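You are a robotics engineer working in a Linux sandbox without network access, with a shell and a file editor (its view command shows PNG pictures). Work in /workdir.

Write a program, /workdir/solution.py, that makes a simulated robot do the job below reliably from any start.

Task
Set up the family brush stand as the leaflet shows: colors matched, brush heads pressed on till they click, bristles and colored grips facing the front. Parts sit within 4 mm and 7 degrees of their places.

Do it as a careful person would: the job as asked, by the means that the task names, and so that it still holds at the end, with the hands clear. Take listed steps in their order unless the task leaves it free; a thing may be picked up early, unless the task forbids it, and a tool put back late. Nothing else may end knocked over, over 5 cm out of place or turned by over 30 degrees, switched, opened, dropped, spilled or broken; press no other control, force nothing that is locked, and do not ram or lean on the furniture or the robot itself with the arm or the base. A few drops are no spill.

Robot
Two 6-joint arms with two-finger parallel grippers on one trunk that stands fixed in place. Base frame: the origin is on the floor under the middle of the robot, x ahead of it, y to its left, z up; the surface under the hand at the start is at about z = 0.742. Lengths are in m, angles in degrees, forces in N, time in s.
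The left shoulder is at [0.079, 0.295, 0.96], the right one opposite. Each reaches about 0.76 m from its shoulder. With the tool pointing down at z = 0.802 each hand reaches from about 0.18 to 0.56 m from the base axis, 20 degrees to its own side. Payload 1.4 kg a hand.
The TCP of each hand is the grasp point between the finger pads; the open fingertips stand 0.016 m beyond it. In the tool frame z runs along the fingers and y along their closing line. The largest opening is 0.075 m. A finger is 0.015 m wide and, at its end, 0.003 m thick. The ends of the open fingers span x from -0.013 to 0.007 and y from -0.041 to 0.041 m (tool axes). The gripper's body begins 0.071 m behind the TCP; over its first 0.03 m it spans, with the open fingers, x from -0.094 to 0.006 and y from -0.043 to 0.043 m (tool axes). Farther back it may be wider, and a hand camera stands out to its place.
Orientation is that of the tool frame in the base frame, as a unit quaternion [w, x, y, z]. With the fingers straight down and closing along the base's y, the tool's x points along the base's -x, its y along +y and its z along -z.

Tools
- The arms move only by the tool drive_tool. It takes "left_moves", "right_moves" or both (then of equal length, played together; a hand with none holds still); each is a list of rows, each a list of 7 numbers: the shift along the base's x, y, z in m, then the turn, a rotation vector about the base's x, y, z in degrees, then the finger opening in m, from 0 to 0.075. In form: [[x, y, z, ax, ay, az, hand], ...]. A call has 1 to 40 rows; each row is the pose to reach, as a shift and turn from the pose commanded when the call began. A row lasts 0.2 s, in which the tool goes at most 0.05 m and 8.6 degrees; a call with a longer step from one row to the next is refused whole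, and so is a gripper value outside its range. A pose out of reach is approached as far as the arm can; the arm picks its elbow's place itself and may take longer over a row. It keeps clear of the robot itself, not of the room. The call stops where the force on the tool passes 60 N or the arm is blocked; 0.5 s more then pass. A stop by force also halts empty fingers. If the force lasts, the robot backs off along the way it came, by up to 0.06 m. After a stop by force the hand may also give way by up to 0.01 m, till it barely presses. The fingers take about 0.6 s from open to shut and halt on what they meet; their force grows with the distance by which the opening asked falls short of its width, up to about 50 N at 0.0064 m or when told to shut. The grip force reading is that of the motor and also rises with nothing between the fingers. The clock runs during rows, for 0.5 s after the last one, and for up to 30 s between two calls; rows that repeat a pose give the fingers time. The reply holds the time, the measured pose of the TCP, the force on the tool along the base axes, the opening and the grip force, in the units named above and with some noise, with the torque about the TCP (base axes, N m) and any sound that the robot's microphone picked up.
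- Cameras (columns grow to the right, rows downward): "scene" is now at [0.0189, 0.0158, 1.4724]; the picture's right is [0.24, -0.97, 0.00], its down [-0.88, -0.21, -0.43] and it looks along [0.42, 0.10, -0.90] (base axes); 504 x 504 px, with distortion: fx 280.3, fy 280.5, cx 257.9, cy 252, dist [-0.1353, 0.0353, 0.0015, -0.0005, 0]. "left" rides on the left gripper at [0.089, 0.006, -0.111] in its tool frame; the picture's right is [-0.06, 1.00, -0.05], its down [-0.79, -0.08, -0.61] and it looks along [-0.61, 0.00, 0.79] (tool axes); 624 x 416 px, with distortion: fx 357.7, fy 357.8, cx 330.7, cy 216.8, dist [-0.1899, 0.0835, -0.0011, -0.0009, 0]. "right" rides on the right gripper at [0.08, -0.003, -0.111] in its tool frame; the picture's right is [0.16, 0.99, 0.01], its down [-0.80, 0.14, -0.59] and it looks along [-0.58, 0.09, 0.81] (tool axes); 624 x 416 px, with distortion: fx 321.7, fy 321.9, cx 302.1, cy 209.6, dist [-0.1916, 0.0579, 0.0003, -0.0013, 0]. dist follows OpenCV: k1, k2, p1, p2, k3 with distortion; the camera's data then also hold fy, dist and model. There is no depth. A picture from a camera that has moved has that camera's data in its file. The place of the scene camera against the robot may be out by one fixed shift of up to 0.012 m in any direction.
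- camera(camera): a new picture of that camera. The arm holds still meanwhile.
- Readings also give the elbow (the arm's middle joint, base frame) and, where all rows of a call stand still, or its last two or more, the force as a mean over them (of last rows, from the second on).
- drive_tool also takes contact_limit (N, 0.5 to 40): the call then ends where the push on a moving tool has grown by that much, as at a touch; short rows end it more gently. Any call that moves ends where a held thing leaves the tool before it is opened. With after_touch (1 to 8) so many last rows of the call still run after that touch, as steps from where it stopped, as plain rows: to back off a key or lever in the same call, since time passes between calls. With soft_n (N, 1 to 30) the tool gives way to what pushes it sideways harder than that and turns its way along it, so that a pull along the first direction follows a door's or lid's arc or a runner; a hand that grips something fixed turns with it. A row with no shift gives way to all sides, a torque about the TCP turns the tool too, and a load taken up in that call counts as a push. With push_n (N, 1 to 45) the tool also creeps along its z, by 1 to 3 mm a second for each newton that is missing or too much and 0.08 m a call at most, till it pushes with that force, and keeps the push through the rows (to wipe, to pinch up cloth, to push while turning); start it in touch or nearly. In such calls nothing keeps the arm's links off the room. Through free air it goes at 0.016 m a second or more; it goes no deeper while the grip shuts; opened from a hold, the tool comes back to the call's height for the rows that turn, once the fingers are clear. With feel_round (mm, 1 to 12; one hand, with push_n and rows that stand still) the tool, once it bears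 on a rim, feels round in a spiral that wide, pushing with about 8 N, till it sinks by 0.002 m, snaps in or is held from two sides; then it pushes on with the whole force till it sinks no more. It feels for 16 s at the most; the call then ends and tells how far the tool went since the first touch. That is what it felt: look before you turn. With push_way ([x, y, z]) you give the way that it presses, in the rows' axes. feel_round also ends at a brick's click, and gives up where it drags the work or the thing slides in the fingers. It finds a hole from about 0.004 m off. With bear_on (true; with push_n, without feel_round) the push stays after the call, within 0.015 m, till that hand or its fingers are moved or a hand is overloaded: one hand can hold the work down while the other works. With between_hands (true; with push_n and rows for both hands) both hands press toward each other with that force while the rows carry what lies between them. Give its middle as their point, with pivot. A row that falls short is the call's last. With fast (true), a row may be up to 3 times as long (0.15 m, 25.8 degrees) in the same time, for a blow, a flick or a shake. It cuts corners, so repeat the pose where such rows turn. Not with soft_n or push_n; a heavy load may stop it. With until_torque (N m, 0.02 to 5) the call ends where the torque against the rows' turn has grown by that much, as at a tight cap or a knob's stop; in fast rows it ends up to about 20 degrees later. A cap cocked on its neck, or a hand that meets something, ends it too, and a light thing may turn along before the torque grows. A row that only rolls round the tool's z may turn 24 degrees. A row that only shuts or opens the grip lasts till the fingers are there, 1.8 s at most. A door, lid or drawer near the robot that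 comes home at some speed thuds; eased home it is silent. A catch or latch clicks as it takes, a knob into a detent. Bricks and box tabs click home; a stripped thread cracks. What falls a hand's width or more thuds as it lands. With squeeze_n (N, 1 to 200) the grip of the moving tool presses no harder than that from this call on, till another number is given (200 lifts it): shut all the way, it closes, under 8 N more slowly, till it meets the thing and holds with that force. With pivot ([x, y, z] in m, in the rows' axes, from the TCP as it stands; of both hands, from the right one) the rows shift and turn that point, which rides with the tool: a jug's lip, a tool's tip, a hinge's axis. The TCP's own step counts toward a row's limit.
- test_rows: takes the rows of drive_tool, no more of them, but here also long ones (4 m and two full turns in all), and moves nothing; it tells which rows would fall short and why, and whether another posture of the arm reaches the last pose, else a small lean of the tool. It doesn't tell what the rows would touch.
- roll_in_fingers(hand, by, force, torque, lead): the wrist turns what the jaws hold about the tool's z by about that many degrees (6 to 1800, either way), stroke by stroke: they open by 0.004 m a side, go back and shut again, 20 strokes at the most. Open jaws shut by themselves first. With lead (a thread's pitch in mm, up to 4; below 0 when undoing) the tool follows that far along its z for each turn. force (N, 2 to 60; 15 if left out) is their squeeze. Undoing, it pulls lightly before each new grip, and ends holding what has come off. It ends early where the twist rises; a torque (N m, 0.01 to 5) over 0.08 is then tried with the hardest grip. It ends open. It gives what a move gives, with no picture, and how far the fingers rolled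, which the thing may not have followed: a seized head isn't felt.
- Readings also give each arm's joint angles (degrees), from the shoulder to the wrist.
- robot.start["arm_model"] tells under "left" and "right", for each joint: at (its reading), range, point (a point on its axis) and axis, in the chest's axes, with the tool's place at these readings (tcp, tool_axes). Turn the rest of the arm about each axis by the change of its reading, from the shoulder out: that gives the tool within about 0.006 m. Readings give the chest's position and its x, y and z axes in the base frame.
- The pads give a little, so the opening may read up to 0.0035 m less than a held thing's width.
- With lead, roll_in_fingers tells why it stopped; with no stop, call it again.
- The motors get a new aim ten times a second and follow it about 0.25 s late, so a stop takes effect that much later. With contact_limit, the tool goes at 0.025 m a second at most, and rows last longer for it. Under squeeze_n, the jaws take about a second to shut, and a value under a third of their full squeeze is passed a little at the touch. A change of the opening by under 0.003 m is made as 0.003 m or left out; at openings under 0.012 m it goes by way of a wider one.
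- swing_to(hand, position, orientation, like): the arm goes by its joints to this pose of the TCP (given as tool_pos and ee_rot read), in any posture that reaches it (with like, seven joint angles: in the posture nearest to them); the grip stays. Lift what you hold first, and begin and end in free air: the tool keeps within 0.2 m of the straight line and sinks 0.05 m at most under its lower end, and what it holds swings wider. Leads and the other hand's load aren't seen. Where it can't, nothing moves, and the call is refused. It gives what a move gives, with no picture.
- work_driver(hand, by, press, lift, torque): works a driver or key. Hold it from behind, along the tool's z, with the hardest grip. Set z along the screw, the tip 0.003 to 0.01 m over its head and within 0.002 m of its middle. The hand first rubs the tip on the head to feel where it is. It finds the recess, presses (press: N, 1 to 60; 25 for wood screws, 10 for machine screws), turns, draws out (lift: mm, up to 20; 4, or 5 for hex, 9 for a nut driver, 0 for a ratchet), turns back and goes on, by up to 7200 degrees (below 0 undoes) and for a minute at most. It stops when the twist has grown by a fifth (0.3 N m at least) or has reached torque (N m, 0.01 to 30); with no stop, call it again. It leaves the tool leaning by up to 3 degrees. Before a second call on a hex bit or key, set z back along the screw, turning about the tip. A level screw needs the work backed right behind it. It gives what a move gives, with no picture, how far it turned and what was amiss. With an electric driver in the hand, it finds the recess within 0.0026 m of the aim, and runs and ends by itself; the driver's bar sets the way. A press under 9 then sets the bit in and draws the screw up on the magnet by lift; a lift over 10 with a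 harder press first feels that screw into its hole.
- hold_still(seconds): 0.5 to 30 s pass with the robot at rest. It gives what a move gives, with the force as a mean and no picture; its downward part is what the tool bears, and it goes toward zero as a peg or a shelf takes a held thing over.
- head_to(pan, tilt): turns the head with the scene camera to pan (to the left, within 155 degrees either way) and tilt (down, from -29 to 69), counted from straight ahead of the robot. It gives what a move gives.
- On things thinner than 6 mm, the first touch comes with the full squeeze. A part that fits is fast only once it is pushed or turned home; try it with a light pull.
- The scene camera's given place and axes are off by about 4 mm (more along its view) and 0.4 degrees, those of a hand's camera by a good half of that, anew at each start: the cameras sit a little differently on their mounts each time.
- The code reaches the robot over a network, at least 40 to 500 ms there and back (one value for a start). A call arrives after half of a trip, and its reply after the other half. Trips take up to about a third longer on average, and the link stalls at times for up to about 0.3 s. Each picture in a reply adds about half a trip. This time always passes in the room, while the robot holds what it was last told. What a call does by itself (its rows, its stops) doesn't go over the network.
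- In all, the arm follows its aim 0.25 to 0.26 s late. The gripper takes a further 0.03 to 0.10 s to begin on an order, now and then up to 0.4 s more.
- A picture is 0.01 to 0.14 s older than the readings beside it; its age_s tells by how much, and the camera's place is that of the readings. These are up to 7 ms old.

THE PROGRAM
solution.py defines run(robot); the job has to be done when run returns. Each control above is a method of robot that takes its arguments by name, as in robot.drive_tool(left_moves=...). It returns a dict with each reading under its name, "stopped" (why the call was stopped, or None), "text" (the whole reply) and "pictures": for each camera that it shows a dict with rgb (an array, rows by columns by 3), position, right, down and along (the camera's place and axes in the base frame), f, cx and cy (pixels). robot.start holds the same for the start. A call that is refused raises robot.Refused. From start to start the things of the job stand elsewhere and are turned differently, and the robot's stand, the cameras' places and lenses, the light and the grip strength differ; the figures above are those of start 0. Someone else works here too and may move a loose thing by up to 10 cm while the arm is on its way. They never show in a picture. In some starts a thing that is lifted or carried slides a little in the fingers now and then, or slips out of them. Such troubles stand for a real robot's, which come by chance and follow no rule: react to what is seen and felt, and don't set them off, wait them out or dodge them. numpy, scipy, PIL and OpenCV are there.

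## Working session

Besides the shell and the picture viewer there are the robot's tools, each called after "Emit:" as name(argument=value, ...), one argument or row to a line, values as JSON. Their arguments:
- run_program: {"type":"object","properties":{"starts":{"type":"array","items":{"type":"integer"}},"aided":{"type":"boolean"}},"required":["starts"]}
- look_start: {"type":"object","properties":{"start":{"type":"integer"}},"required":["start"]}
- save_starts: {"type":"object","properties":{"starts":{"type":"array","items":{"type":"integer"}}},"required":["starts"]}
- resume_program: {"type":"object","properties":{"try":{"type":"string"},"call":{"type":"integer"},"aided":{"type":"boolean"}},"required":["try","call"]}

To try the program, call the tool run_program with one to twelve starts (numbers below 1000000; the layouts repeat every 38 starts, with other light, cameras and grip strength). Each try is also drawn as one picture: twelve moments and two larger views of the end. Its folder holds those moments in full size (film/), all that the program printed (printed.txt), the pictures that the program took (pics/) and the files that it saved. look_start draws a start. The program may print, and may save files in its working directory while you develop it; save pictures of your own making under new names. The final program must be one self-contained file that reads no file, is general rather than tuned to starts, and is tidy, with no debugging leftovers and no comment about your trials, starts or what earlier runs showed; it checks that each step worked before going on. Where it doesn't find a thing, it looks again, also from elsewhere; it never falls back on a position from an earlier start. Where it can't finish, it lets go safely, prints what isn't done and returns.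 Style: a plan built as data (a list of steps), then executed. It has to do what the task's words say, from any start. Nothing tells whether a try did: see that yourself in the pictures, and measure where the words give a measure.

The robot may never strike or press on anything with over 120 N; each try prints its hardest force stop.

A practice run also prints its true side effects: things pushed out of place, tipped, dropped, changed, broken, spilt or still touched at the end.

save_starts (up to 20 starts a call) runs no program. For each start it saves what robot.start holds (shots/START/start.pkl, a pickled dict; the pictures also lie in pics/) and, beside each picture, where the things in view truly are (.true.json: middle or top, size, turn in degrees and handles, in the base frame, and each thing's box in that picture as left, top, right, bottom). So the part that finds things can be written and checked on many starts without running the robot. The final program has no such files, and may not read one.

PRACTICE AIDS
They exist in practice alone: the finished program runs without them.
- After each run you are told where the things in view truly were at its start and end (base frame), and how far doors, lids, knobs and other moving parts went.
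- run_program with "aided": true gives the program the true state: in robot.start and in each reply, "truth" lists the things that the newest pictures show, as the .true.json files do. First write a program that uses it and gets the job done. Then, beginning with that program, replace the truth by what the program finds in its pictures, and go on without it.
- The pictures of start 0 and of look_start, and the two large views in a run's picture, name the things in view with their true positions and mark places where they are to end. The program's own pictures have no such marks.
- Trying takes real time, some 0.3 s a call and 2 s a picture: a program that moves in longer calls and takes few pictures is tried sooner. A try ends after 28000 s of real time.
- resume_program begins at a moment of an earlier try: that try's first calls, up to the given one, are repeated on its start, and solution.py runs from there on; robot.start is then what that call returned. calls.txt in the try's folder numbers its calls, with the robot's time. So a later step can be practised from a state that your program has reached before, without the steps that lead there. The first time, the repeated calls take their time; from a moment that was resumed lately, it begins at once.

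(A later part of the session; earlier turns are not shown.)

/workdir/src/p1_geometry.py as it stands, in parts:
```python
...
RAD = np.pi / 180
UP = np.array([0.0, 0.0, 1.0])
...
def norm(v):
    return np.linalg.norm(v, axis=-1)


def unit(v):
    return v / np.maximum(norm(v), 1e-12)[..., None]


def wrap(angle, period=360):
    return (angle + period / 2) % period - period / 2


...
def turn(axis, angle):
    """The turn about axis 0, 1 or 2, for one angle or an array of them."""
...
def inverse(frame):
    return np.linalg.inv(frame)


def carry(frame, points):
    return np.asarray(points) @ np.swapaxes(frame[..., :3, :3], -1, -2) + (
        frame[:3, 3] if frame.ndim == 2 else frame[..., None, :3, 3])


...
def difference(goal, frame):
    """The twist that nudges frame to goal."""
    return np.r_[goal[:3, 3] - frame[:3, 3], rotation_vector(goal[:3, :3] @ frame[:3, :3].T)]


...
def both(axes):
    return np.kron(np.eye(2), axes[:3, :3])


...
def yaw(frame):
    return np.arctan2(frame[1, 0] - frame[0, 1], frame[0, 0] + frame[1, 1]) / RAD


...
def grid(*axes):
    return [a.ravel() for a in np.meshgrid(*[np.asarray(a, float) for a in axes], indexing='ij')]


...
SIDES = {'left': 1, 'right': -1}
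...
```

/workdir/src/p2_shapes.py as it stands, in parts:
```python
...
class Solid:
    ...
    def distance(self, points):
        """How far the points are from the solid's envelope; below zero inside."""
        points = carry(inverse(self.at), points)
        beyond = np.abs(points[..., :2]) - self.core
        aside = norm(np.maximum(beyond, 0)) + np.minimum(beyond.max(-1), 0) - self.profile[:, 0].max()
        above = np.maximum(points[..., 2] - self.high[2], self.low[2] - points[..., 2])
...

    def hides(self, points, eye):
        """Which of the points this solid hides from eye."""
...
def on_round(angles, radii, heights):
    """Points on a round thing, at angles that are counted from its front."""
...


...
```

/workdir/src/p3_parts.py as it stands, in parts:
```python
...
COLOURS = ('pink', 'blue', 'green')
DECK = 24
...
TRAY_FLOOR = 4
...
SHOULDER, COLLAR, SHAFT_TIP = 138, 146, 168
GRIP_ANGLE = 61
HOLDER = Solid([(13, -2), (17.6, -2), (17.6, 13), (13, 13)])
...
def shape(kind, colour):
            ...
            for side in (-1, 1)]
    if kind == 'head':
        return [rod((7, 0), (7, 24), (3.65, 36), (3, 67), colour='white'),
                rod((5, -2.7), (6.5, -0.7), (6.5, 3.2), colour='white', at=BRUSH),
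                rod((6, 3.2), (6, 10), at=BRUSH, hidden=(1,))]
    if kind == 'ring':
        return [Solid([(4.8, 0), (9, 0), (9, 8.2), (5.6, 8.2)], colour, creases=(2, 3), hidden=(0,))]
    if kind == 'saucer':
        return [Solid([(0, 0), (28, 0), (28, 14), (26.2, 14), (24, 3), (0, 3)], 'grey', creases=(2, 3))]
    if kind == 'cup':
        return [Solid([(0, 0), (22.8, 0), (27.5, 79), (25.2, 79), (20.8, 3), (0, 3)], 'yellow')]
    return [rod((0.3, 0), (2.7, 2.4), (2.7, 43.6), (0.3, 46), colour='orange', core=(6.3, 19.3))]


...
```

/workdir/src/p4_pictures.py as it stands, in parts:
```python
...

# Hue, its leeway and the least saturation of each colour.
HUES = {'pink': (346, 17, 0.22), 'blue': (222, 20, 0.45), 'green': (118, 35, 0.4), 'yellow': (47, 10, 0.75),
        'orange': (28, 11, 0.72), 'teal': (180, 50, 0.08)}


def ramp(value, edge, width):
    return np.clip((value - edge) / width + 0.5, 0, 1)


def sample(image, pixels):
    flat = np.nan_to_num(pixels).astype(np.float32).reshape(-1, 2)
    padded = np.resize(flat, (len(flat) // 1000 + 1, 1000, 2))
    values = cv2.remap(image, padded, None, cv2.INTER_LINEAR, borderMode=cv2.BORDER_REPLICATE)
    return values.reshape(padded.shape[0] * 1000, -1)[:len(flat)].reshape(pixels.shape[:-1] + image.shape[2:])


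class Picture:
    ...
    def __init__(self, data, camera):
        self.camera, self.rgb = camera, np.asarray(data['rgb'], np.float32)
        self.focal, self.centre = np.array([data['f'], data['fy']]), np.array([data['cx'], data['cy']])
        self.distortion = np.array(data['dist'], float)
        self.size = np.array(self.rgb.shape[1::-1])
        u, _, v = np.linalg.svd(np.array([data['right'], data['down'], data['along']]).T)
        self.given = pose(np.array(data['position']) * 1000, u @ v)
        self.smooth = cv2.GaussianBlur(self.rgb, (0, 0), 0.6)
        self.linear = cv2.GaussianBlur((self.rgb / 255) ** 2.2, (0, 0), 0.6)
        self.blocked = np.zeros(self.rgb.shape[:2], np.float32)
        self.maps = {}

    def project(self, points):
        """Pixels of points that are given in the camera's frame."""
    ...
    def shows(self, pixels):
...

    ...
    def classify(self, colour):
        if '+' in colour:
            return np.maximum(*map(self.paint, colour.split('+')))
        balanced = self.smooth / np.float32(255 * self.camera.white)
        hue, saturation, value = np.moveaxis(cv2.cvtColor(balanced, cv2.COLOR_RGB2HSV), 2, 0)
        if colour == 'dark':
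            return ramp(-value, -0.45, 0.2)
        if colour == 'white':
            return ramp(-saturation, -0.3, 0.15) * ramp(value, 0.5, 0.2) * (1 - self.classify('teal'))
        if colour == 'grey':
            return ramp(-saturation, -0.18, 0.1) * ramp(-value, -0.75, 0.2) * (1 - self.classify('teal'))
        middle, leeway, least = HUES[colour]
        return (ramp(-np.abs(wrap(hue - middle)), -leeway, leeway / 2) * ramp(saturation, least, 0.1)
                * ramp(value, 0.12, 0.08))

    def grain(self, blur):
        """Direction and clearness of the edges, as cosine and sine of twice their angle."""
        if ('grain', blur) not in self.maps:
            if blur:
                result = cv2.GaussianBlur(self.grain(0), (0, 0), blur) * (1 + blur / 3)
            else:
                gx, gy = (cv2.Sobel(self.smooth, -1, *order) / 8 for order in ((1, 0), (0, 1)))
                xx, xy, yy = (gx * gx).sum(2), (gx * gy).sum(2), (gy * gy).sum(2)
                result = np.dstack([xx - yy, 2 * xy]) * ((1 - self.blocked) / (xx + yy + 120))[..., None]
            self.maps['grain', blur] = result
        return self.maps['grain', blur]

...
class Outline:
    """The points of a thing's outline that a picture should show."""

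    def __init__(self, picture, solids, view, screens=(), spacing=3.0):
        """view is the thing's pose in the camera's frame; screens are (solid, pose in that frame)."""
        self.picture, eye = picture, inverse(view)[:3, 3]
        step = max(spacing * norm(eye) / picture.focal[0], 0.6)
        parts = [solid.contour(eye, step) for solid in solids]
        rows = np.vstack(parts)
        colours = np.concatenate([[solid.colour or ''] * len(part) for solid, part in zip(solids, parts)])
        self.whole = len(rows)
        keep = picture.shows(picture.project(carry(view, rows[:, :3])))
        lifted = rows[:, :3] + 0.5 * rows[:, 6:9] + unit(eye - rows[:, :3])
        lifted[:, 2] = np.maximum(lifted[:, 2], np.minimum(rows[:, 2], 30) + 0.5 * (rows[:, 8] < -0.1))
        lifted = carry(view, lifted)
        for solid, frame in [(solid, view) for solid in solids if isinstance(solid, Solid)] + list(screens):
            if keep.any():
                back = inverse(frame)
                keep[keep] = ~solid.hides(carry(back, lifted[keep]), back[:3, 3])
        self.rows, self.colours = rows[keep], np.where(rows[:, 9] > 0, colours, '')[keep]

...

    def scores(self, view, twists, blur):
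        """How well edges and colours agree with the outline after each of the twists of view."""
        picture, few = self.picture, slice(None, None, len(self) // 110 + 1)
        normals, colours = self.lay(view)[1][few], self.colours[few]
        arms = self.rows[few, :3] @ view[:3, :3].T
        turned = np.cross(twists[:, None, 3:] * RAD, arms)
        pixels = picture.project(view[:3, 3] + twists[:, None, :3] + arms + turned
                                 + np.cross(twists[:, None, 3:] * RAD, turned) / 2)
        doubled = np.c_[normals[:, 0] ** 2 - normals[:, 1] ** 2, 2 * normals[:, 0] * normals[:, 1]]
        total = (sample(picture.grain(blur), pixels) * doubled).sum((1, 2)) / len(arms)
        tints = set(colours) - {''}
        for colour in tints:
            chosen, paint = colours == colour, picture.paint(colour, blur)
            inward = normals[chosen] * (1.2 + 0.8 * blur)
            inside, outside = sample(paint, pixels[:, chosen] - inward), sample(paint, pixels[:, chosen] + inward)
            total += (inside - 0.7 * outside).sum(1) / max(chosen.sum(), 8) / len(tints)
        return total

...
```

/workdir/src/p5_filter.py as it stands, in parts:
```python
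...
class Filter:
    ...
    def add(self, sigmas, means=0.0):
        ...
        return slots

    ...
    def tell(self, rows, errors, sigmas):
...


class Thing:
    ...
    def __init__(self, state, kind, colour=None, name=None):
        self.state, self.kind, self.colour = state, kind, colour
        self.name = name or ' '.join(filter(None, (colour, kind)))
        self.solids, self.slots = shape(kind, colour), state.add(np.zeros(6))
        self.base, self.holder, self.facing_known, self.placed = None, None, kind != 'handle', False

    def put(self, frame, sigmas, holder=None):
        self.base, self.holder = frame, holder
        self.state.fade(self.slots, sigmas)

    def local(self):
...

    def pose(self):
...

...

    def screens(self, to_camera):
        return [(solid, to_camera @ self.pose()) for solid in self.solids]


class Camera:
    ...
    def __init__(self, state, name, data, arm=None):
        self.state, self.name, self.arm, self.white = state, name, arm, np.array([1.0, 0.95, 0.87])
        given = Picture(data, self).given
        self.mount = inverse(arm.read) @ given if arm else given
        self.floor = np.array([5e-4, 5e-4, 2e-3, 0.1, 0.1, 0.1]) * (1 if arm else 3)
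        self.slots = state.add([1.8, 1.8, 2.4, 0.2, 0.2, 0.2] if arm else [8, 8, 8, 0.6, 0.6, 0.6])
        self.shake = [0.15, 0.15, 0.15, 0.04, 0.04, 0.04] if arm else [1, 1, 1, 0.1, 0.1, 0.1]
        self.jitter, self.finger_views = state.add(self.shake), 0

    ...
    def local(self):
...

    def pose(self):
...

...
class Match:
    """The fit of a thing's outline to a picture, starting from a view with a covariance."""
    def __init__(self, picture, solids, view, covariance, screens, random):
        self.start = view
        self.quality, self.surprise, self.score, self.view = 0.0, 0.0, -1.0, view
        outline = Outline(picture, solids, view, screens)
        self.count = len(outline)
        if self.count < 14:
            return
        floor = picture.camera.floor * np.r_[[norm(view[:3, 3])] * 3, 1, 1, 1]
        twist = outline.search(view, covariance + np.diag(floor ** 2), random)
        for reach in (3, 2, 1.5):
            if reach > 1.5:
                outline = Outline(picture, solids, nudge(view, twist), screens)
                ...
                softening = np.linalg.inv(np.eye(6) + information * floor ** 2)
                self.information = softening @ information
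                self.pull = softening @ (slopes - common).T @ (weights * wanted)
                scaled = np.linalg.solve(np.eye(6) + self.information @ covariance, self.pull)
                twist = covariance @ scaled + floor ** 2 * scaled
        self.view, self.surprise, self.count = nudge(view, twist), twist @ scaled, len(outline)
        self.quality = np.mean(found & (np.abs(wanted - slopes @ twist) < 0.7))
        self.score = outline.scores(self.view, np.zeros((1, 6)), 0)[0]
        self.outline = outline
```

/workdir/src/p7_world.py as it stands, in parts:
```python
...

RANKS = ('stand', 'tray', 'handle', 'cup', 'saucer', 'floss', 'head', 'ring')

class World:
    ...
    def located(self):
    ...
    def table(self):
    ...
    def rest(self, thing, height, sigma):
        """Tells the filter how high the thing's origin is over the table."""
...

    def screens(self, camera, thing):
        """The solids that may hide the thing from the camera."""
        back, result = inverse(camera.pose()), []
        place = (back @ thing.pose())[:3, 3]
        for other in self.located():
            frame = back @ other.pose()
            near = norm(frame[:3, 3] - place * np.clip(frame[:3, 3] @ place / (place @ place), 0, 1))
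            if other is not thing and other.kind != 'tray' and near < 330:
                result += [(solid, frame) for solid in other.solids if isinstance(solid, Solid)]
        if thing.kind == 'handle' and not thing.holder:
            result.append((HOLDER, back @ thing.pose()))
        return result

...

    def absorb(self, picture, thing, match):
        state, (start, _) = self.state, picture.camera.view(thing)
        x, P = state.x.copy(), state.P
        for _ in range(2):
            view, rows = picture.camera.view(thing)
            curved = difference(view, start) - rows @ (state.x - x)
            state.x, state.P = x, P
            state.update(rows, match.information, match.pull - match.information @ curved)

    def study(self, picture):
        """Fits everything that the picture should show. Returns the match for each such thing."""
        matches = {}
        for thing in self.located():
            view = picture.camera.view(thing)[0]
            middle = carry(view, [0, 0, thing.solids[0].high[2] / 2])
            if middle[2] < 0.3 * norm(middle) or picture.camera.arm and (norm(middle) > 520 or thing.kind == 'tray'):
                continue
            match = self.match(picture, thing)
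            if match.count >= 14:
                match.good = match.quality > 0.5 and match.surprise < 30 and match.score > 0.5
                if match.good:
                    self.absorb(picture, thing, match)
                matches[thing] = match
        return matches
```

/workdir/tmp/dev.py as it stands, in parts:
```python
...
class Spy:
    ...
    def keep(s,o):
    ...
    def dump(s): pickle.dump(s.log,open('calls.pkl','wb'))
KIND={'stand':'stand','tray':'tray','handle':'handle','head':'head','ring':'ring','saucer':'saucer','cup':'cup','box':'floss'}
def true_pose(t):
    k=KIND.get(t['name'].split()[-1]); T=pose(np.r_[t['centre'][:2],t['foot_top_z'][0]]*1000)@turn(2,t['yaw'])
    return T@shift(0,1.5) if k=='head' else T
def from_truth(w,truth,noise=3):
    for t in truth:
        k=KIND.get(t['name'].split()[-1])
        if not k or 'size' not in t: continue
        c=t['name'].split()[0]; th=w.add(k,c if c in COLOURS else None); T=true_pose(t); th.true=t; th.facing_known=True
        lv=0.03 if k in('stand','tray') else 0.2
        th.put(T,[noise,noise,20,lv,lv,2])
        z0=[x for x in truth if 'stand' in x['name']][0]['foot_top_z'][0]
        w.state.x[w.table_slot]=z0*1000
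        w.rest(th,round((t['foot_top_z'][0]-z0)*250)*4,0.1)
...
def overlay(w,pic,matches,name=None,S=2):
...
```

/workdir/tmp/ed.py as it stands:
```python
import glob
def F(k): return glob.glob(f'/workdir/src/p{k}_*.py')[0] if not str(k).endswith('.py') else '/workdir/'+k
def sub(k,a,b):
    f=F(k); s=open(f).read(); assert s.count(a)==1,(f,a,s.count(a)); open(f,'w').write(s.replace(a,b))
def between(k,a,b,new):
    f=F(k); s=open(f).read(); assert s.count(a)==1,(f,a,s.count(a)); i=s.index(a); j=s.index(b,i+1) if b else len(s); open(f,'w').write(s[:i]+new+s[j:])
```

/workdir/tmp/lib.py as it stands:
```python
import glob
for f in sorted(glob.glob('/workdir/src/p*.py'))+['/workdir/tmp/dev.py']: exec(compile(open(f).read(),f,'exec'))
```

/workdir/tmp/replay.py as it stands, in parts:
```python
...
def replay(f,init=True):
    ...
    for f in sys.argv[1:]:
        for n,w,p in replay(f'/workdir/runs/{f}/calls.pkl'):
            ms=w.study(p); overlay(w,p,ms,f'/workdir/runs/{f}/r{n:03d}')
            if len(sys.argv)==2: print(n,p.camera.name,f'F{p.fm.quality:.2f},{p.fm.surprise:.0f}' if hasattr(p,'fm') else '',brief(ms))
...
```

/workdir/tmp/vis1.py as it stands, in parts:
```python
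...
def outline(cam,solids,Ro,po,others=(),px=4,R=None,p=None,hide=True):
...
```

```bash
cd /workdir/tmp; python3 - <<'E'
from ed import *
between(4,"# Hue, its leeway","def ramp",'''# Hue, its leeway and the least saturation of each colour.
HUES = {'pink': (346, 22, 0.22), 'blue': (222, 22, 0.33), 'green': (110, 36, 0.3), 'yellow': (46, 14, 0.5),
        'orange': (27, 14, 0.55), 'teal': (170, 65, 0.05)}


''')
between(4,"        balanced = self.smooth","    def grain(",'''        hue, saturation, value = self.hsv
        if colour == 'dark':
            return ramp(-value, -0.45, 0.2)
        if colour == 'white':
            return ramp(-saturation, 0.08 - self.wood, 0.12) * ramp(value, 0.5, 0.2) * (1 - self.paint('teal'))
        if colour == 'grey':
            return ramp(-saturation, -0.22, 0.1) * ramp(-value, -0.75, 0.2) * (1 - self.paint('teal'))
        middle, leeway, least = HUES[colour]
        if colour in ('yellow', 'orange'):
            least = max(least, self.wood + 0.08)
        return (ramp(-np.abs(wrap(hue - middle)), -leeway, leeway / 2) * ramp(saturation, least, 0.1)
                * ramp(value, 0.12, 0.08) * (ramp(-value, -0.75, 0.1) if colour == 'teal' else 1))

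''')
sub(4,"        self.maps = {}\n",'''        self.hsv = hue, saturation, value = np.moveaxis(cv2.cvtColor(self.smooth / 255, cv2.COLOR_RGB2HSV), 2, 0)
        wooden = (hue > 10) & (hue < 68) & (value > 0.5) & (saturation > 0.22) & (saturation < 0.62)
        self.wood = np.percentile(np.append(saturation[wooden], 0.4), 65)
        self.maps = {}
''')
sub(4,", borderMode=cv2.BORDER_REPLICATE)",")")
sub(5,"self.state, self.name, self.arm, self.white = state, name, arm, np.array([1.0, 0.95, 0.87])","self.state, self.name, self.arm = state, name, arm")
sub(4,"screens=(), spacing=3.0):","screens=(), spacing=3.0, cropped=True):")
sub(4,"        self.whole = len(rows)\n        keep = picture.shows(picture.project(carry(view, rows[:, :3])))\n","")
between(4,"        lifted = carry(view, lifted)\n","        self.rows, self.colours",'''        keep = np.ones(len(rows), bool)
        for solid in solids:
            if isinstance(solid, Solid):
                keep[keep] = ~solid.hides(lifted[keep], eye)
        self.whole = max(keep.sum(), 1)
        if cropped:
            keep &= picture.shows(picture.project(carry(view, rows[:, :3])))
        for solid, frame in screens:
            back = inverse(frame)
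            keep[keep] = ~solid.hides(carry(back @ view, lifted[keep]), back[:3, 3])
''')
sub(4,"    def scores(self, view, twists, blur):","    def scores(self, view, twists, blur, most=110):")
sub(4,"len(self) // 110 + 1","len(self) // most + 1")
sub(3,"(22.8, 0), (27.5, 79), (25.2, 79), (20.8, 3)","(22, 0), (27.8, 79.3), (25.5, 79.3), (20, 3)")
sub(3,"[(0, 0), (28, 0), (28, 14), (26.2, 14), (24, 3), (0, 3)]","[(0, 0), (27.6, 0), (28.1, 14), (26.3, 14), (24, 3), (0, 3)]")
between(5,"        self.base, self.holder, self.facing_known","    def put(",'''        self.bodies = [solid for solid in self.solids if isinstance(solid, Solid)]
        corners = np.vstack([carry(solid.at, [solid.low, solid.high]) for solid in self.bodies])
        self.radius, self.height = np.abs(corners[:, :2]).max(), corners[:, 2].max()
        self.base, self.holder, self.seen, self.missed = None, None, 0, 0
        self.votes = np.zeros(len(ROUND))

''')
sub(3,"GRIP_ANGLE = 61","GRIP_ANGLE, BAND = 61, 21.5\nROUND = np.arange(0, 360, 4)\nSYMMETRY = {'stand': 360, 'leaflet': 360, 'tray': 180, 'floss': 180, 'head': 360, 'handle': 360}")
sub(5,"    def screens(self, to_camera):\n        return [(solid, to_camera @ self.pose()) for solid in self.solids]\n",'''    def place(self):
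        return self.pose()[:3, 3]

    def doubt(self):
        return np.sqrt(np.diag(self.state.covariance(self.rows())))

    def loosen(self, sigmas):
        """Allows for a move of that size along and about the thing's own axes."""
        axes = both(self.local())
        self.state.P[np.ix_(self.slots, self.slots)] += axes @ np.diag(np.square(sigmas)) @ axes.T
''')
between(7,"    def screens(self, camera, thing):","    def absorb(",'''    def screens(self, camera, thing, frame):
        """The solids that may hide the thing from the camera if it is at frame."""
        back, result = inverse(camera.pose()), []
        sight = carry(back @ frame, [0, 0, thing.height / 2])
        for other in self.located():
            view = back @ other.pose()
            middle = carry(view, [0, 0, other.height / 2])
            aside = norm(middle - sight * np.clip(middle @ sight / (sight @ sight), 0, 1))
            if other is not thing and other.kind not in SCENERY and aside < sum(
                    np.hypot(t.radius, t.height / 2) for t in (thing, other)):
                result += [(solid, view) for solid in other.bodies]
        if thing.kind == 'handle' and not thing.holder:
            result.append((HOLDER, back @ frame))
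        return result

    def match(self, picture, thing, extra=np.zeros(6)):
        view, rows = picture.camera.view(thing)
        covariance = self.state.covariance(rows) + both(view) @ np.diag(np.square(extra)) @ both(view).T
        screens = self.screens(picture.camera, thing, thing.pose())
        return Match(picture, thing.solids, view, covariance, screens, self.random)

''')
between(7,"    def study(self, picture):",None,'''    def study(self, picture):
        """Fits everything that the picture should show. Returns the match for each such thing."""
        matches = {}
        for thing in self.located():
            middle = carry(picture.camera.view(thing)[0], [0, 0, thing.height / 2])
            if thing.kind in SCENERY or middle[2] < 0.3 * norm(middle) or picture.camera.arm and norm(middle) > 520:
                continue
            thing.loosen(DRIFT)
            match = self.match(picture, thing)
            if match.count < 14:
                continue
            if match.quality < 0.7 and match.share > 0.35:
                wider = self.match(picture, thing, STIRRED)
                if wider.good and wider.merit > match.merit + 0.25:
                    thing.loosen(STIRRED)
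                    match = wider
            if match.good:
                self.absorb(picture, thing, match)
                if thing.kind == 'handle' and thing.doubt()[5] > 5:
                    self.read_grip(picture, thing, match)
            if match.share > 0.5 and picture.camera.arm:
                thing.seen, thing.missed = thing.seen + match.good, 0 if match.good else thing.missed + 1
            matches[thing] = match
        return matches

    def coat(self, picture, handle, view, colour, heights):
        """How much of the colour the handle shows at each angle, and how much of it is in sight there."""
        points = on_round(ROUND[:, None], 14.1, np.array(heights))
        eye = inverse(view)[:3, 3]
        pixels = picture.project(carry(view, points))
        shown = picture.shows(pixels) & ((unit((eye - points)[..., :2]) * unit(points[..., :2])).sum(-1) > 0.35)
        for solid, frame in self.screens(picture.camera, handle, picture.camera.pose() @ view):
            back = inverse(frame)
            shown[shown] = ~solid.hides(carry(back @ view, points[shown]), back[:3, 3])
        return (sample(picture.paint(colour), pixels) * shown).mean(1), shown.mean(1)

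    def colour_of(self, picture, handle, view):
        amounts = [max(self.coat(picture, handle, view, colour, heights)[0].sum()
                       for heights in ([BAND - 2], [BAND], [BAND + 2], GRIP_HEIGHTS)) for colour in COLOURS]
        first, second = np.sort(amounts)[:0:-1]
        return COLOURS[np.argmax(amounts)] if first > 3 + 2 * second else None

    def read_grip(self, picture, handle, match):
        """Turns the handle's frame to where its coloured grip is, or must be since it is nowhere else."""
        paint, shown = self.coat(picture, handle, match.view, handle.colour, GRIP_HEIGHTS)
        handle.votes += paint - 0.4 * shown
        fits = (np.abs(wrap(ROUND[:, None] - ROUND)) < GRIP_ANGLE) @ handle.votes
        likely = wrap(ROUND[fits > fits.max() - 0.6] - ROUND[fits.argmax()])
        steps = fits.argmax() + round(likely.mean() / ROUND[1])
        handle.base, handle.votes = handle.base @ turn(2, steps * ROUND[1]), np.roll(handle.votes, -steps)
        handle.loosen([0, 0, 0, 0, 0, 100])
        self.state.tell(handle.pose()[:3, 2] @ handle.rows()[None, 3:], [0], [4 + likely.std()])

    def support(self, place):
        """How high over the table the surface at a place is."""
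        for thing in self.located():
            if thing.kind in ('stand', 'tray'):
                if thing.bodies[-1].distance(np.r_[carry(inverse(thing.pose()), place)[:2], 3]) < 0:
                    return DECK if thing.kind == 'stand' else TRAY_FLOOR
        return 0

    def guesses(self, picture, thing, centre, radius):
        """The poses of the upright thing near centre that fit the picture best, and how coarse they are."""
        eye, centre = picture.camera.pose(), np.r_[centre[:2], self.table()]
        pixel = norm(centre - eye[:3, 3]) / picture.focal[0]
        blur = 1 if thing.radius < 6 * pixel else 2 if thing.radius < 20 * pixel else 4
        step, tile = 1.3 * blur * pixel, 0.2 * pixel * picture.focal[0]
        period = 0 if thing.kind in ('handle', 'head') else SYMMETRY.get(thing.kind, 0)
        angles = np.linspace(-90, period - 90, int(period * RAD * thing.radius / step / 1.5) + 1, endpoint=False)
        if thing.kind == 'leaflet':
            angles = np.arange(-130, -49, 5)
        cells = np.arange(-tile / 2, tile / 2, step)
        moves = np.c_[(*grid(cells, cells, [0]),)]
        twists = np.c_[moves @ eye[:3, :3], 0 * moves]
        tiles, found = np.arange(-(radius // tile) - 1, radius // tile + 2) * tile, []
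        for place in centre + np.c_[(*grid(tiles, tiles, [0]),)]:
            spot = carry(inverse(eye), place + thing.height / 2 * UP)
            if (norm(place - centre) > radius + tile / 2 or spot[2] < 60 or picture.camera.arm and norm(spot) > 500
                    or (np.abs(picture.project(spot) - picture.size / 2) > picture.size / 2 + 20).any()):
                continue
            for angle in angles:
                frame = pose(place + self.support(place) * UP) @ turn(2, angle)
                view = inverse(eye) @ frame
                scores = Outline(picture, thing.bodies, view, cropped=False).scores(view, twists, blur, 60)
                for _ in range(2):
                    best = moves[scores.argmax()]
                    found.append((scores.max(), pose(best) @ frame))
                    scores[norm(moves - best) < 15] = -1
        found = [frame for _, frame in sorted(found, key=lambda item: -item[0]) if self.has_room(thing, frame)]
        return found[:6], [step, step, 0.5, 0.2, 0.2, 30 if thing.kind == 'head' else 0.5 * period / len(angles)]

    def has_room(self, thing, frame):
        for other in self.located():
            spot = carry(inverse(other.pose()), frame[:3, 3])
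            if other.kind == 'leaflet' and spot[1] > 0 and abs(spot[0]) < 330:
                return False
            alike = other.kind == thing.kind or not {thing.kind, other.kind} & {'stand', *SCENERY}
            if other is not thing and alike and abs(spot[2]) < 20 and norm(spot) < 0.7 * (thing.radius + other.radius):
                return False
        return True

    def find(self, picture, thing, centre, radius):
        """Looks for a thing whose place is not known."""
        frames, sigmas = self.guesses(picture, thing, centre, radius)
        eye, matches = picture.camera.pose(), []
        covariance = both(eye).T @ np.diag(np.square(sigmas)) @ both(eye)
        for frame in frames:
            screens = self.screens(picture.camera, thing, frame)
            for angle in range(0, 360, 90 if thing.kind == 'head' else 360):
                view = inverse(eye) @ frame @ turn(2, angle)
                matches.append(Match(picture, thing.bodies, view, covariance, screens, self.random))
        self.tried = matches
        for match in sorted(matches, key=lambda m: -m.merit):
            if (match.good and match.share > 0.55 and match.merit > FIND_MERIT[thing.kind]
                    and (thing.kind != 'handle' or self.colour_of(picture, thing, match.view) == thing.colour)):
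                frame, lean = eye @ match.view, 0.03 if thing.radius > 50 else 0.3
                height = self.support(frame[:3, 3]) * (thing.radius < 50)
                thing.put(pose(frame[:3, 3]) @ turn(2, yaw(frame)), [25, 25, 25, lean, lean, 8])
                self.rest(thing, *((height + 2, 2) if thing.kind == 'head' else (height, 0.3)))
                thing.seen, thing.missed, thing.votes = int(bool(picture.camera.arm)), 0, 0 * thing.votes
                self.absorb(picture, thing, match)
                if thing.kind == 'handle':
                    self.read_grip(picture, thing, match)
                return match
        return None
''')
sub(7,"        state, (start, _) = self.state, picture.camera.view(thing)\n","        state, start = self.state, match.start\n")
sub(7,"RANKS = ('stand', 'tray', 'handle', 'cup', 'saucer', 'floss', 'head', 'ring')","""RANKS = ('stand', 'tray', 'leaflet', 'cup', 'handle', 'floss', 'ring', 'head', 'saucer')
SCENERY = ('tray', 'leaflet')
DRIFT = [0.04, 0.04, 0.02, 0.01, 0.01, 0.02]
STIRRED = [3, 3, 1.5, 1.5, 1.5, 4]
FIND_MERIT = dict.fromkeys(RANKS, 1.2)""")
sub(5,"        self.start = view\n        self.quality, self.surprise, self.score, self.view = 0.0, 0.0, -1.0, view\n","        self.start, self.view, self.good = view, view, False\n        self.quality = self.surprise = self.score = self.share = self.merit = 0.0\n")
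sub(5,"        self.outline = outline\n","""        self.outline, self.share, self.merit = outline, len(outline) / outline.whole, self.score + self.quality
        self.good = bool(self.quality > 0.42 and self.merit > 1.15 and self.surprise < 30)
""")
sub('tmp/dev.py',"; th.facing_known=True","")
sub('tmp/dev.py',"'box':'floss'}","'box':'floss'}\ndef nearest(w,t,truth):\n    c=[x for x in truth if 'size' in x and KIND.get(x['name'].split()[-1])==t.kind and (not t.colour or x['name'].startswith(t.colour))]\n    if not c or t.base is None: return None\n    x=min(c,key=lambda x:norm(true_pose(x)[:3,3]-t.place())); e=np.r_[t.place()-true_pose(x)[:3,3],wrap(yaw(t.pose())-x['yaw'],SYMMETRY[t.kind]) if t.kind in SYMMETRY else 0]\n    return e\n")
E
cat > det.py <<'E'
from replay import *
for f in sys.argv[1:]:
    for n,w,p in replay(f+'/calls.pkl',False):
        if not w.things:
            G=dict(scene=[w.add('leaflet'),w.add('stand'),w.add('tray'),w.add('tray')],left=[w.add('cup'),w.add('floss')]+[w.add('handle',c) for c in COLOURS],right=[w.add('ring',c) for c in COLOURS]+[w.add('saucer')]+[w.add('head') for c in COLOURS])
        t0=time.time(); ms=w.study(p); s=''
        for t in G[p.camera.name]:
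            if t.base is None:
                c=dict(leaflet=[680,80],stand=[490,80],tray=[420,80])[t.kind] if not p.camera.arm else max(G['scene'][2:],key=lambda x:x.place()[1]*SIDES[p.camera.name]).place()
                m=w.find(p,t,np.array(c,float),230 if t.kind!='tray' else 480); s+=f' {t.name}:'+(f'{m.merit:.2f}' if m else '-')
                oth=[x.merit for x in w.tried if x.share>.55 and (not m or norm(x.view[:3,3]-m.view[:3,3])>12 or t.kind=='stand' and norm(difference(x.view,m.view)[3:])>20)]; s+=f'/{max(oth+[0]):.2f}'
                if m: ms[t]=m
        overlay(w,p,ms,f'{f}/r{n:03d}')
        if s: print(n,p.camera.name,f'{time.time()-t0:.1f}s',s)
    print(f,*[f"{t.name.replace(' ','')}{t.seen}{nearest(w,t,w.truth).round(0).astype(int) if nearest(w,t,w.truth) is not None else None}" for t in w.things])
E
python3 det.py ../runs/012_start1 ../runs/013*
```

```text
4 scene 5.9s  leaflet:2.26/0.00 stand:2.00/1.04 tray:1.87/1.60 tray:1.60/1.12Traceback (most recent call last):
  File "/workdir/tmp/det.py", line 10, in <module>
    m=w.find(p,t,np.array(c,float),230 if t.kind!='tray' else 480); s+=f' {t.name}:'+(f'{m.merit:.2f}' if m else '-')
  File "/workdir/src/p7_world.py", line 200, in find
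    and (thing.kind != 'handle' or self.colour_of(picture, thing, match.view) == thing.colour)):
                                   ~~~~~~~~~~~~~~^^^^^^^^^^^^^^^^^^^^^^^^^^^^
  File "/workdir/src/p7_world.py", line 124, in colour_of
    for heights in ([BAND - 2], [BAND], [BAND + 2], GRIP_HEIGHTS)) for colour in COLOURS]
                                                    ^^^^^^^^^^^^
NameError: name 'GRIP_HEIGHTS' is not defined
```

```bash
cd /workdir/tmp; python3 - <<'E'
from ed import *
sub(3,"GRIP_ANGLE, BAND = 61, 21.5","GRIP_ANGLE, GRIP_HEIGHTS, BAND = 61, [38, 48, 58, 68, 78, 88, 112], 21.5")
E
python3 det.py ../runs/012_start1 ../runs/013*
```

```text
4 scene 5.7s  leaflet:2.26/0.00 stand:2.00/1.04 tray:1.87/1.60 tray:1.60/1.12
7 left 1.8s  cup:-/0.62 floss:1.24/1.14 pink handle:-/1.63 blue handle:-/1.63 green handle:1.83/0.63
10 left 0.8s  cup:-/0.53 pink handle:-/1.00 blue handle:1.21/1.13
13 left 0.8s  cup:-/0.69 pink handle:-/0.60
16 left 0.7s  cup:2.33/0.40 pink handle:-/0.79
19 left 0.6s  pink handle:-/0.84
22 left 0.5s  pink handle:-/1.26
25 left 0.4s  pink handle:-/0.81
41 left 0.4s  pink handle:-/0.55
59 left 0.4s  pink handle:-/0.51
77 left 0.4s  pink handle:-/0.79
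84 right 2.4s  pink ring:-/0.86 blue ring:-/0.90 green ring:-/0.94 saucer:-/1.02 head:-/0.88 head:-/0.86 head:-/0.85
87 right 2.1s  pink ring:-/0.42 blue ring:-/0.49 green ring:-/0.47 saucer:1.32/0.20 head:-/0.86 head:-/0.87 head:-/0.88
90 right 2.5s  pink ring:2.48/1.78 blue ring:2.54/1.69 green ring:2.53/0.81 head:2.09/1.86 head:1.86/2.21 head:-/2.07
93 right 0.8s  head:1.66/0.82
../runs/012_start1 leaflet0None stand15[-2 -1  3  0] tray0[-2 -1  3  0] tray0[-1 -4  3  0] cup4[-2 -1  4  0] floss1[127 -60   4  55] pinkhandle0None bluehandle1[  17   27    3 -123] greenhandle6[-1 -1  3 -1] pinkring6[-3 -2  3  0] bluering5[-3 -2  3  0] greenring6[-4 -2  3  0] saucer6[128 204  22   0] head6[-4 -2  4  3] head5[-3 -2  4  5] head1[  0   1   1 -42]
4 scene 4.9s  leaflet:2.20/0.00 stand:2.11/1.16 tray:1.83/1.38 tray:1.38/1.10
7 left 1.7s  cup:1.95/0.80 floss:-/0.00 pink handle:1.75/1.66 blue handle:1.51/1.66 green handle:1.72/1.47
10 left 1.4s  floss:-/0.00
13 left 0.9s  floss:2.33/0.88
26 right 2.7s  pink ring:-/0.13 blue ring:-/0.13 green ring:-/0.13 saucer:-/0.20 head:-/0.31 head:-/0.31 head:-/0.30
29 right 2.8s  pink ring:-/0.19 blue ring:-/0.18 green ring:-/0.13 saucer:-/0.08 head:-/0.15 head:-/0.16 head:-/0.18
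32 right 3.1s  pink ring:2.58/1.76 blue ring:1.76/0.96 green ring:-/0.91 saucer:1.86/0.63 head:1.94/1.92 head:1.86/2.03 head:1.81/1.99
35 right 0.3s  green ring:1.75/0.61
../runs/013_start2 leaflet0None stand9[ 3 -2  3  0] tray0[ 2  1  4 -1] tray0[ 6 -3  4  0] cup7[ 3 -1  4  0] floss3[3 0 4 0] pinkhandle5[  4  -1   4 -28] bluehandle4[4 0 4 0] greenhandle4[ 4 -1  4 26] pinkring3[-2 -5  4  0] bluering3[  25 -220    0    0] greenring2[-28 208   8   0] saucer3[-1 -5  4  0] head3[-1 -6  4  7] head2[ 0 -5  4 -1] head2[ -1  -6   3 -11]
4 scene 4.2s  leaflet:2.21/0.00 stand:1.81/1.06 tray:1.71/0.00 tray:1.54/1.07
7 left 1.8s  cup:2.30/0.56 floss:-/0.00 pink handle:-/1.54 blue handle:1.50/1.37 green handle:2.10/1.21
10 left 1.8s  floss:-/0.00 pink handle:-/1.71
13 left 1.4s  floss:2.63/0.00 pink handle:-/0.75
16 left 0.5s  pink handle:1.70/1.34
26 right 2.4s  pink ring:-/0.69 blue ring:-/0.67 green ring:-/0.66 saucer:-/0.64 head:1.94/0.88 head:-/0.88 head:-/0.91
29 right 1.8s  pink ring:-/0.75 blue ring:-/0.71 green ring:-/0.72 saucer:-/0.64 head:-/1.20 head:-/1.19
32 right 2.3s  pink ring:2.48/1.76 blue ring:2.53/1.76 green ring:2.56/0.85 saucer:1.49/0.60 head:2.25/2.04 head:2.04/1.31
../runs/013_start3 leaflet0None stand9[-2 -5  6  0] tray0[-2  1  7  0] tray0[ 1 -4  7  0] cup8[ 1 -3  7  0] floss3[ 0 -3  7 -1] pinkhandle3[ 3 -3  7 -2] bluehandle5[ 3 -4  7 -3] greenhandle6[ 0 -4  6 -2] pinkring3[-5 -6  7  0] bluering3[-5 -5  7  0] greenring2[-7 -6  7  0] saucer2[-4 -4  7  0] head4[-5 -5  8 -3] head2[-6 -7  8 -6] head2[-6 -6  8 -5]
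4 scene 5.6s  leaflet:2.10/0.00 stand:2.11/0.00 tray:1.75/1.55 tray:1.58/1.14
7 left 1.7s  cup:-/0.70 floss:-/1.12 pink handle:2.14/1.14 blue handle:-/1.33 green handle:-/1.82
10 left 1.9s  cup:-/0.72 floss:-/1.05 blue handle:-/1.49 green handle:1.69/1.43
13 left 1.4s  cup:2.34/0.62 floss:-/0.00 blue handle:-/0.69
16 left 1.0s  floss:-/0.00 blue handle:1.65/1.17
19 left 0.8s  floss:2.18/0.00
26 right 1.9s  pink ring:-/0.59 blue ring:-/0.85 green ring:-/0.88 saucer:-/0.35 head:-/1.06 head:-/1.13 head:-/1.13
29 right 1.8s  pink ring:-/0.59 blue ring:-/0.68 green ring:-/0.72 saucer:-/0.44 head:1.48/1.08 head:-/1.06 head:-/1.07
32 right 2.0s  pink ring:2.40/1.72 blue ring:2.52/1.70 green ring:2.52/0.82 saucer:2.15/0.58 head:2.22/0.00 head:1.77/1.52
../runs/013_start4 leaflet0None stand8[-4  1  3  0] tray0[-2  1  4  0] tray0[-5  0  4  0] cup5[-5  2  4  0] floss1[-6  4  4  0] pinkhandle5[-5  1  4 -1] bluehandle3[-5  2  3 -3] greenhandle3[-5  3  8 -1] pinkring3[-1 -1  4  0] bluering3[-2 -1  3  0] greenring3[-1  0  4  0] saucer3[-1 -1  4  0] head1[ 65 159  22  29] head2[-2 -1  5  0] head2[ -2  -1   7 177]
4 scene 4.7s  leaflet:2.14/0.00 stand:2.26/1.20 tray:1.57/1.22 tray:1.23/1.04
7 left 1.7s  cup:-/0.81 floss:-/0.93 pink handle:-/1.63 blue handle:-/1.62 green handle:2.05/1.01
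10 left 1.5s  cup:-/0.48 floss:-/0.86 pink handle:-/1.37 blue handle:-/1.34
13 left 3.0s  cup:2.13/0.69 floss:-/0.00 pink handle:2.07/2.06 blue handle:2.08/1.29
16 left 1.8s  floss:-/1.00
19 left 2.0s  floss:2.43/0.00
26 right 2.3s  pink ring:-/0.98 blue ring:-/0.99 green ring:-/0.98 saucer:-/1.25 head:-/0.94 head:-/0.98 head:-/0.90
29 right 1.7s  pink ring:-/0.22 blue ring:-/0.27 green ring:-/0.27 saucer:-/0.37 head:1.41/1.05 head:-/1.02 head:-/1.08
32 right 1.6s  pink ring:1.73/1.68 blue ring:1.68/0.84 green ring:-/0.85 saucer:1.57/0.78 head:2.08/2.05 head:2.03/1.95
35 right 0.2s  green ring:-/0.67
38 right 0.3s  green ring:1.62/0.85
../runs/013_start7 leaflet0None stand9[0 1 9 0] tray0[3 2 9 0] tray0[ 1 -1  9  0] cup3[-1  3 10  0] floss1[-2  4  9  0] pinkhandle3[ 0  3  9 -2] bluehandle2[-1  3  9 12] greenhandle6[ -1   3   9 -62] pinkring3[110 166  13   0] bluering3[  -8 -180    5    0] greenring1[-104   13    9    0] saucer3[-1 -1  9  0] head1[ 50 167  24  77] head3[-1 -1 10 -2] head2[ 0 -1 10  3]
```

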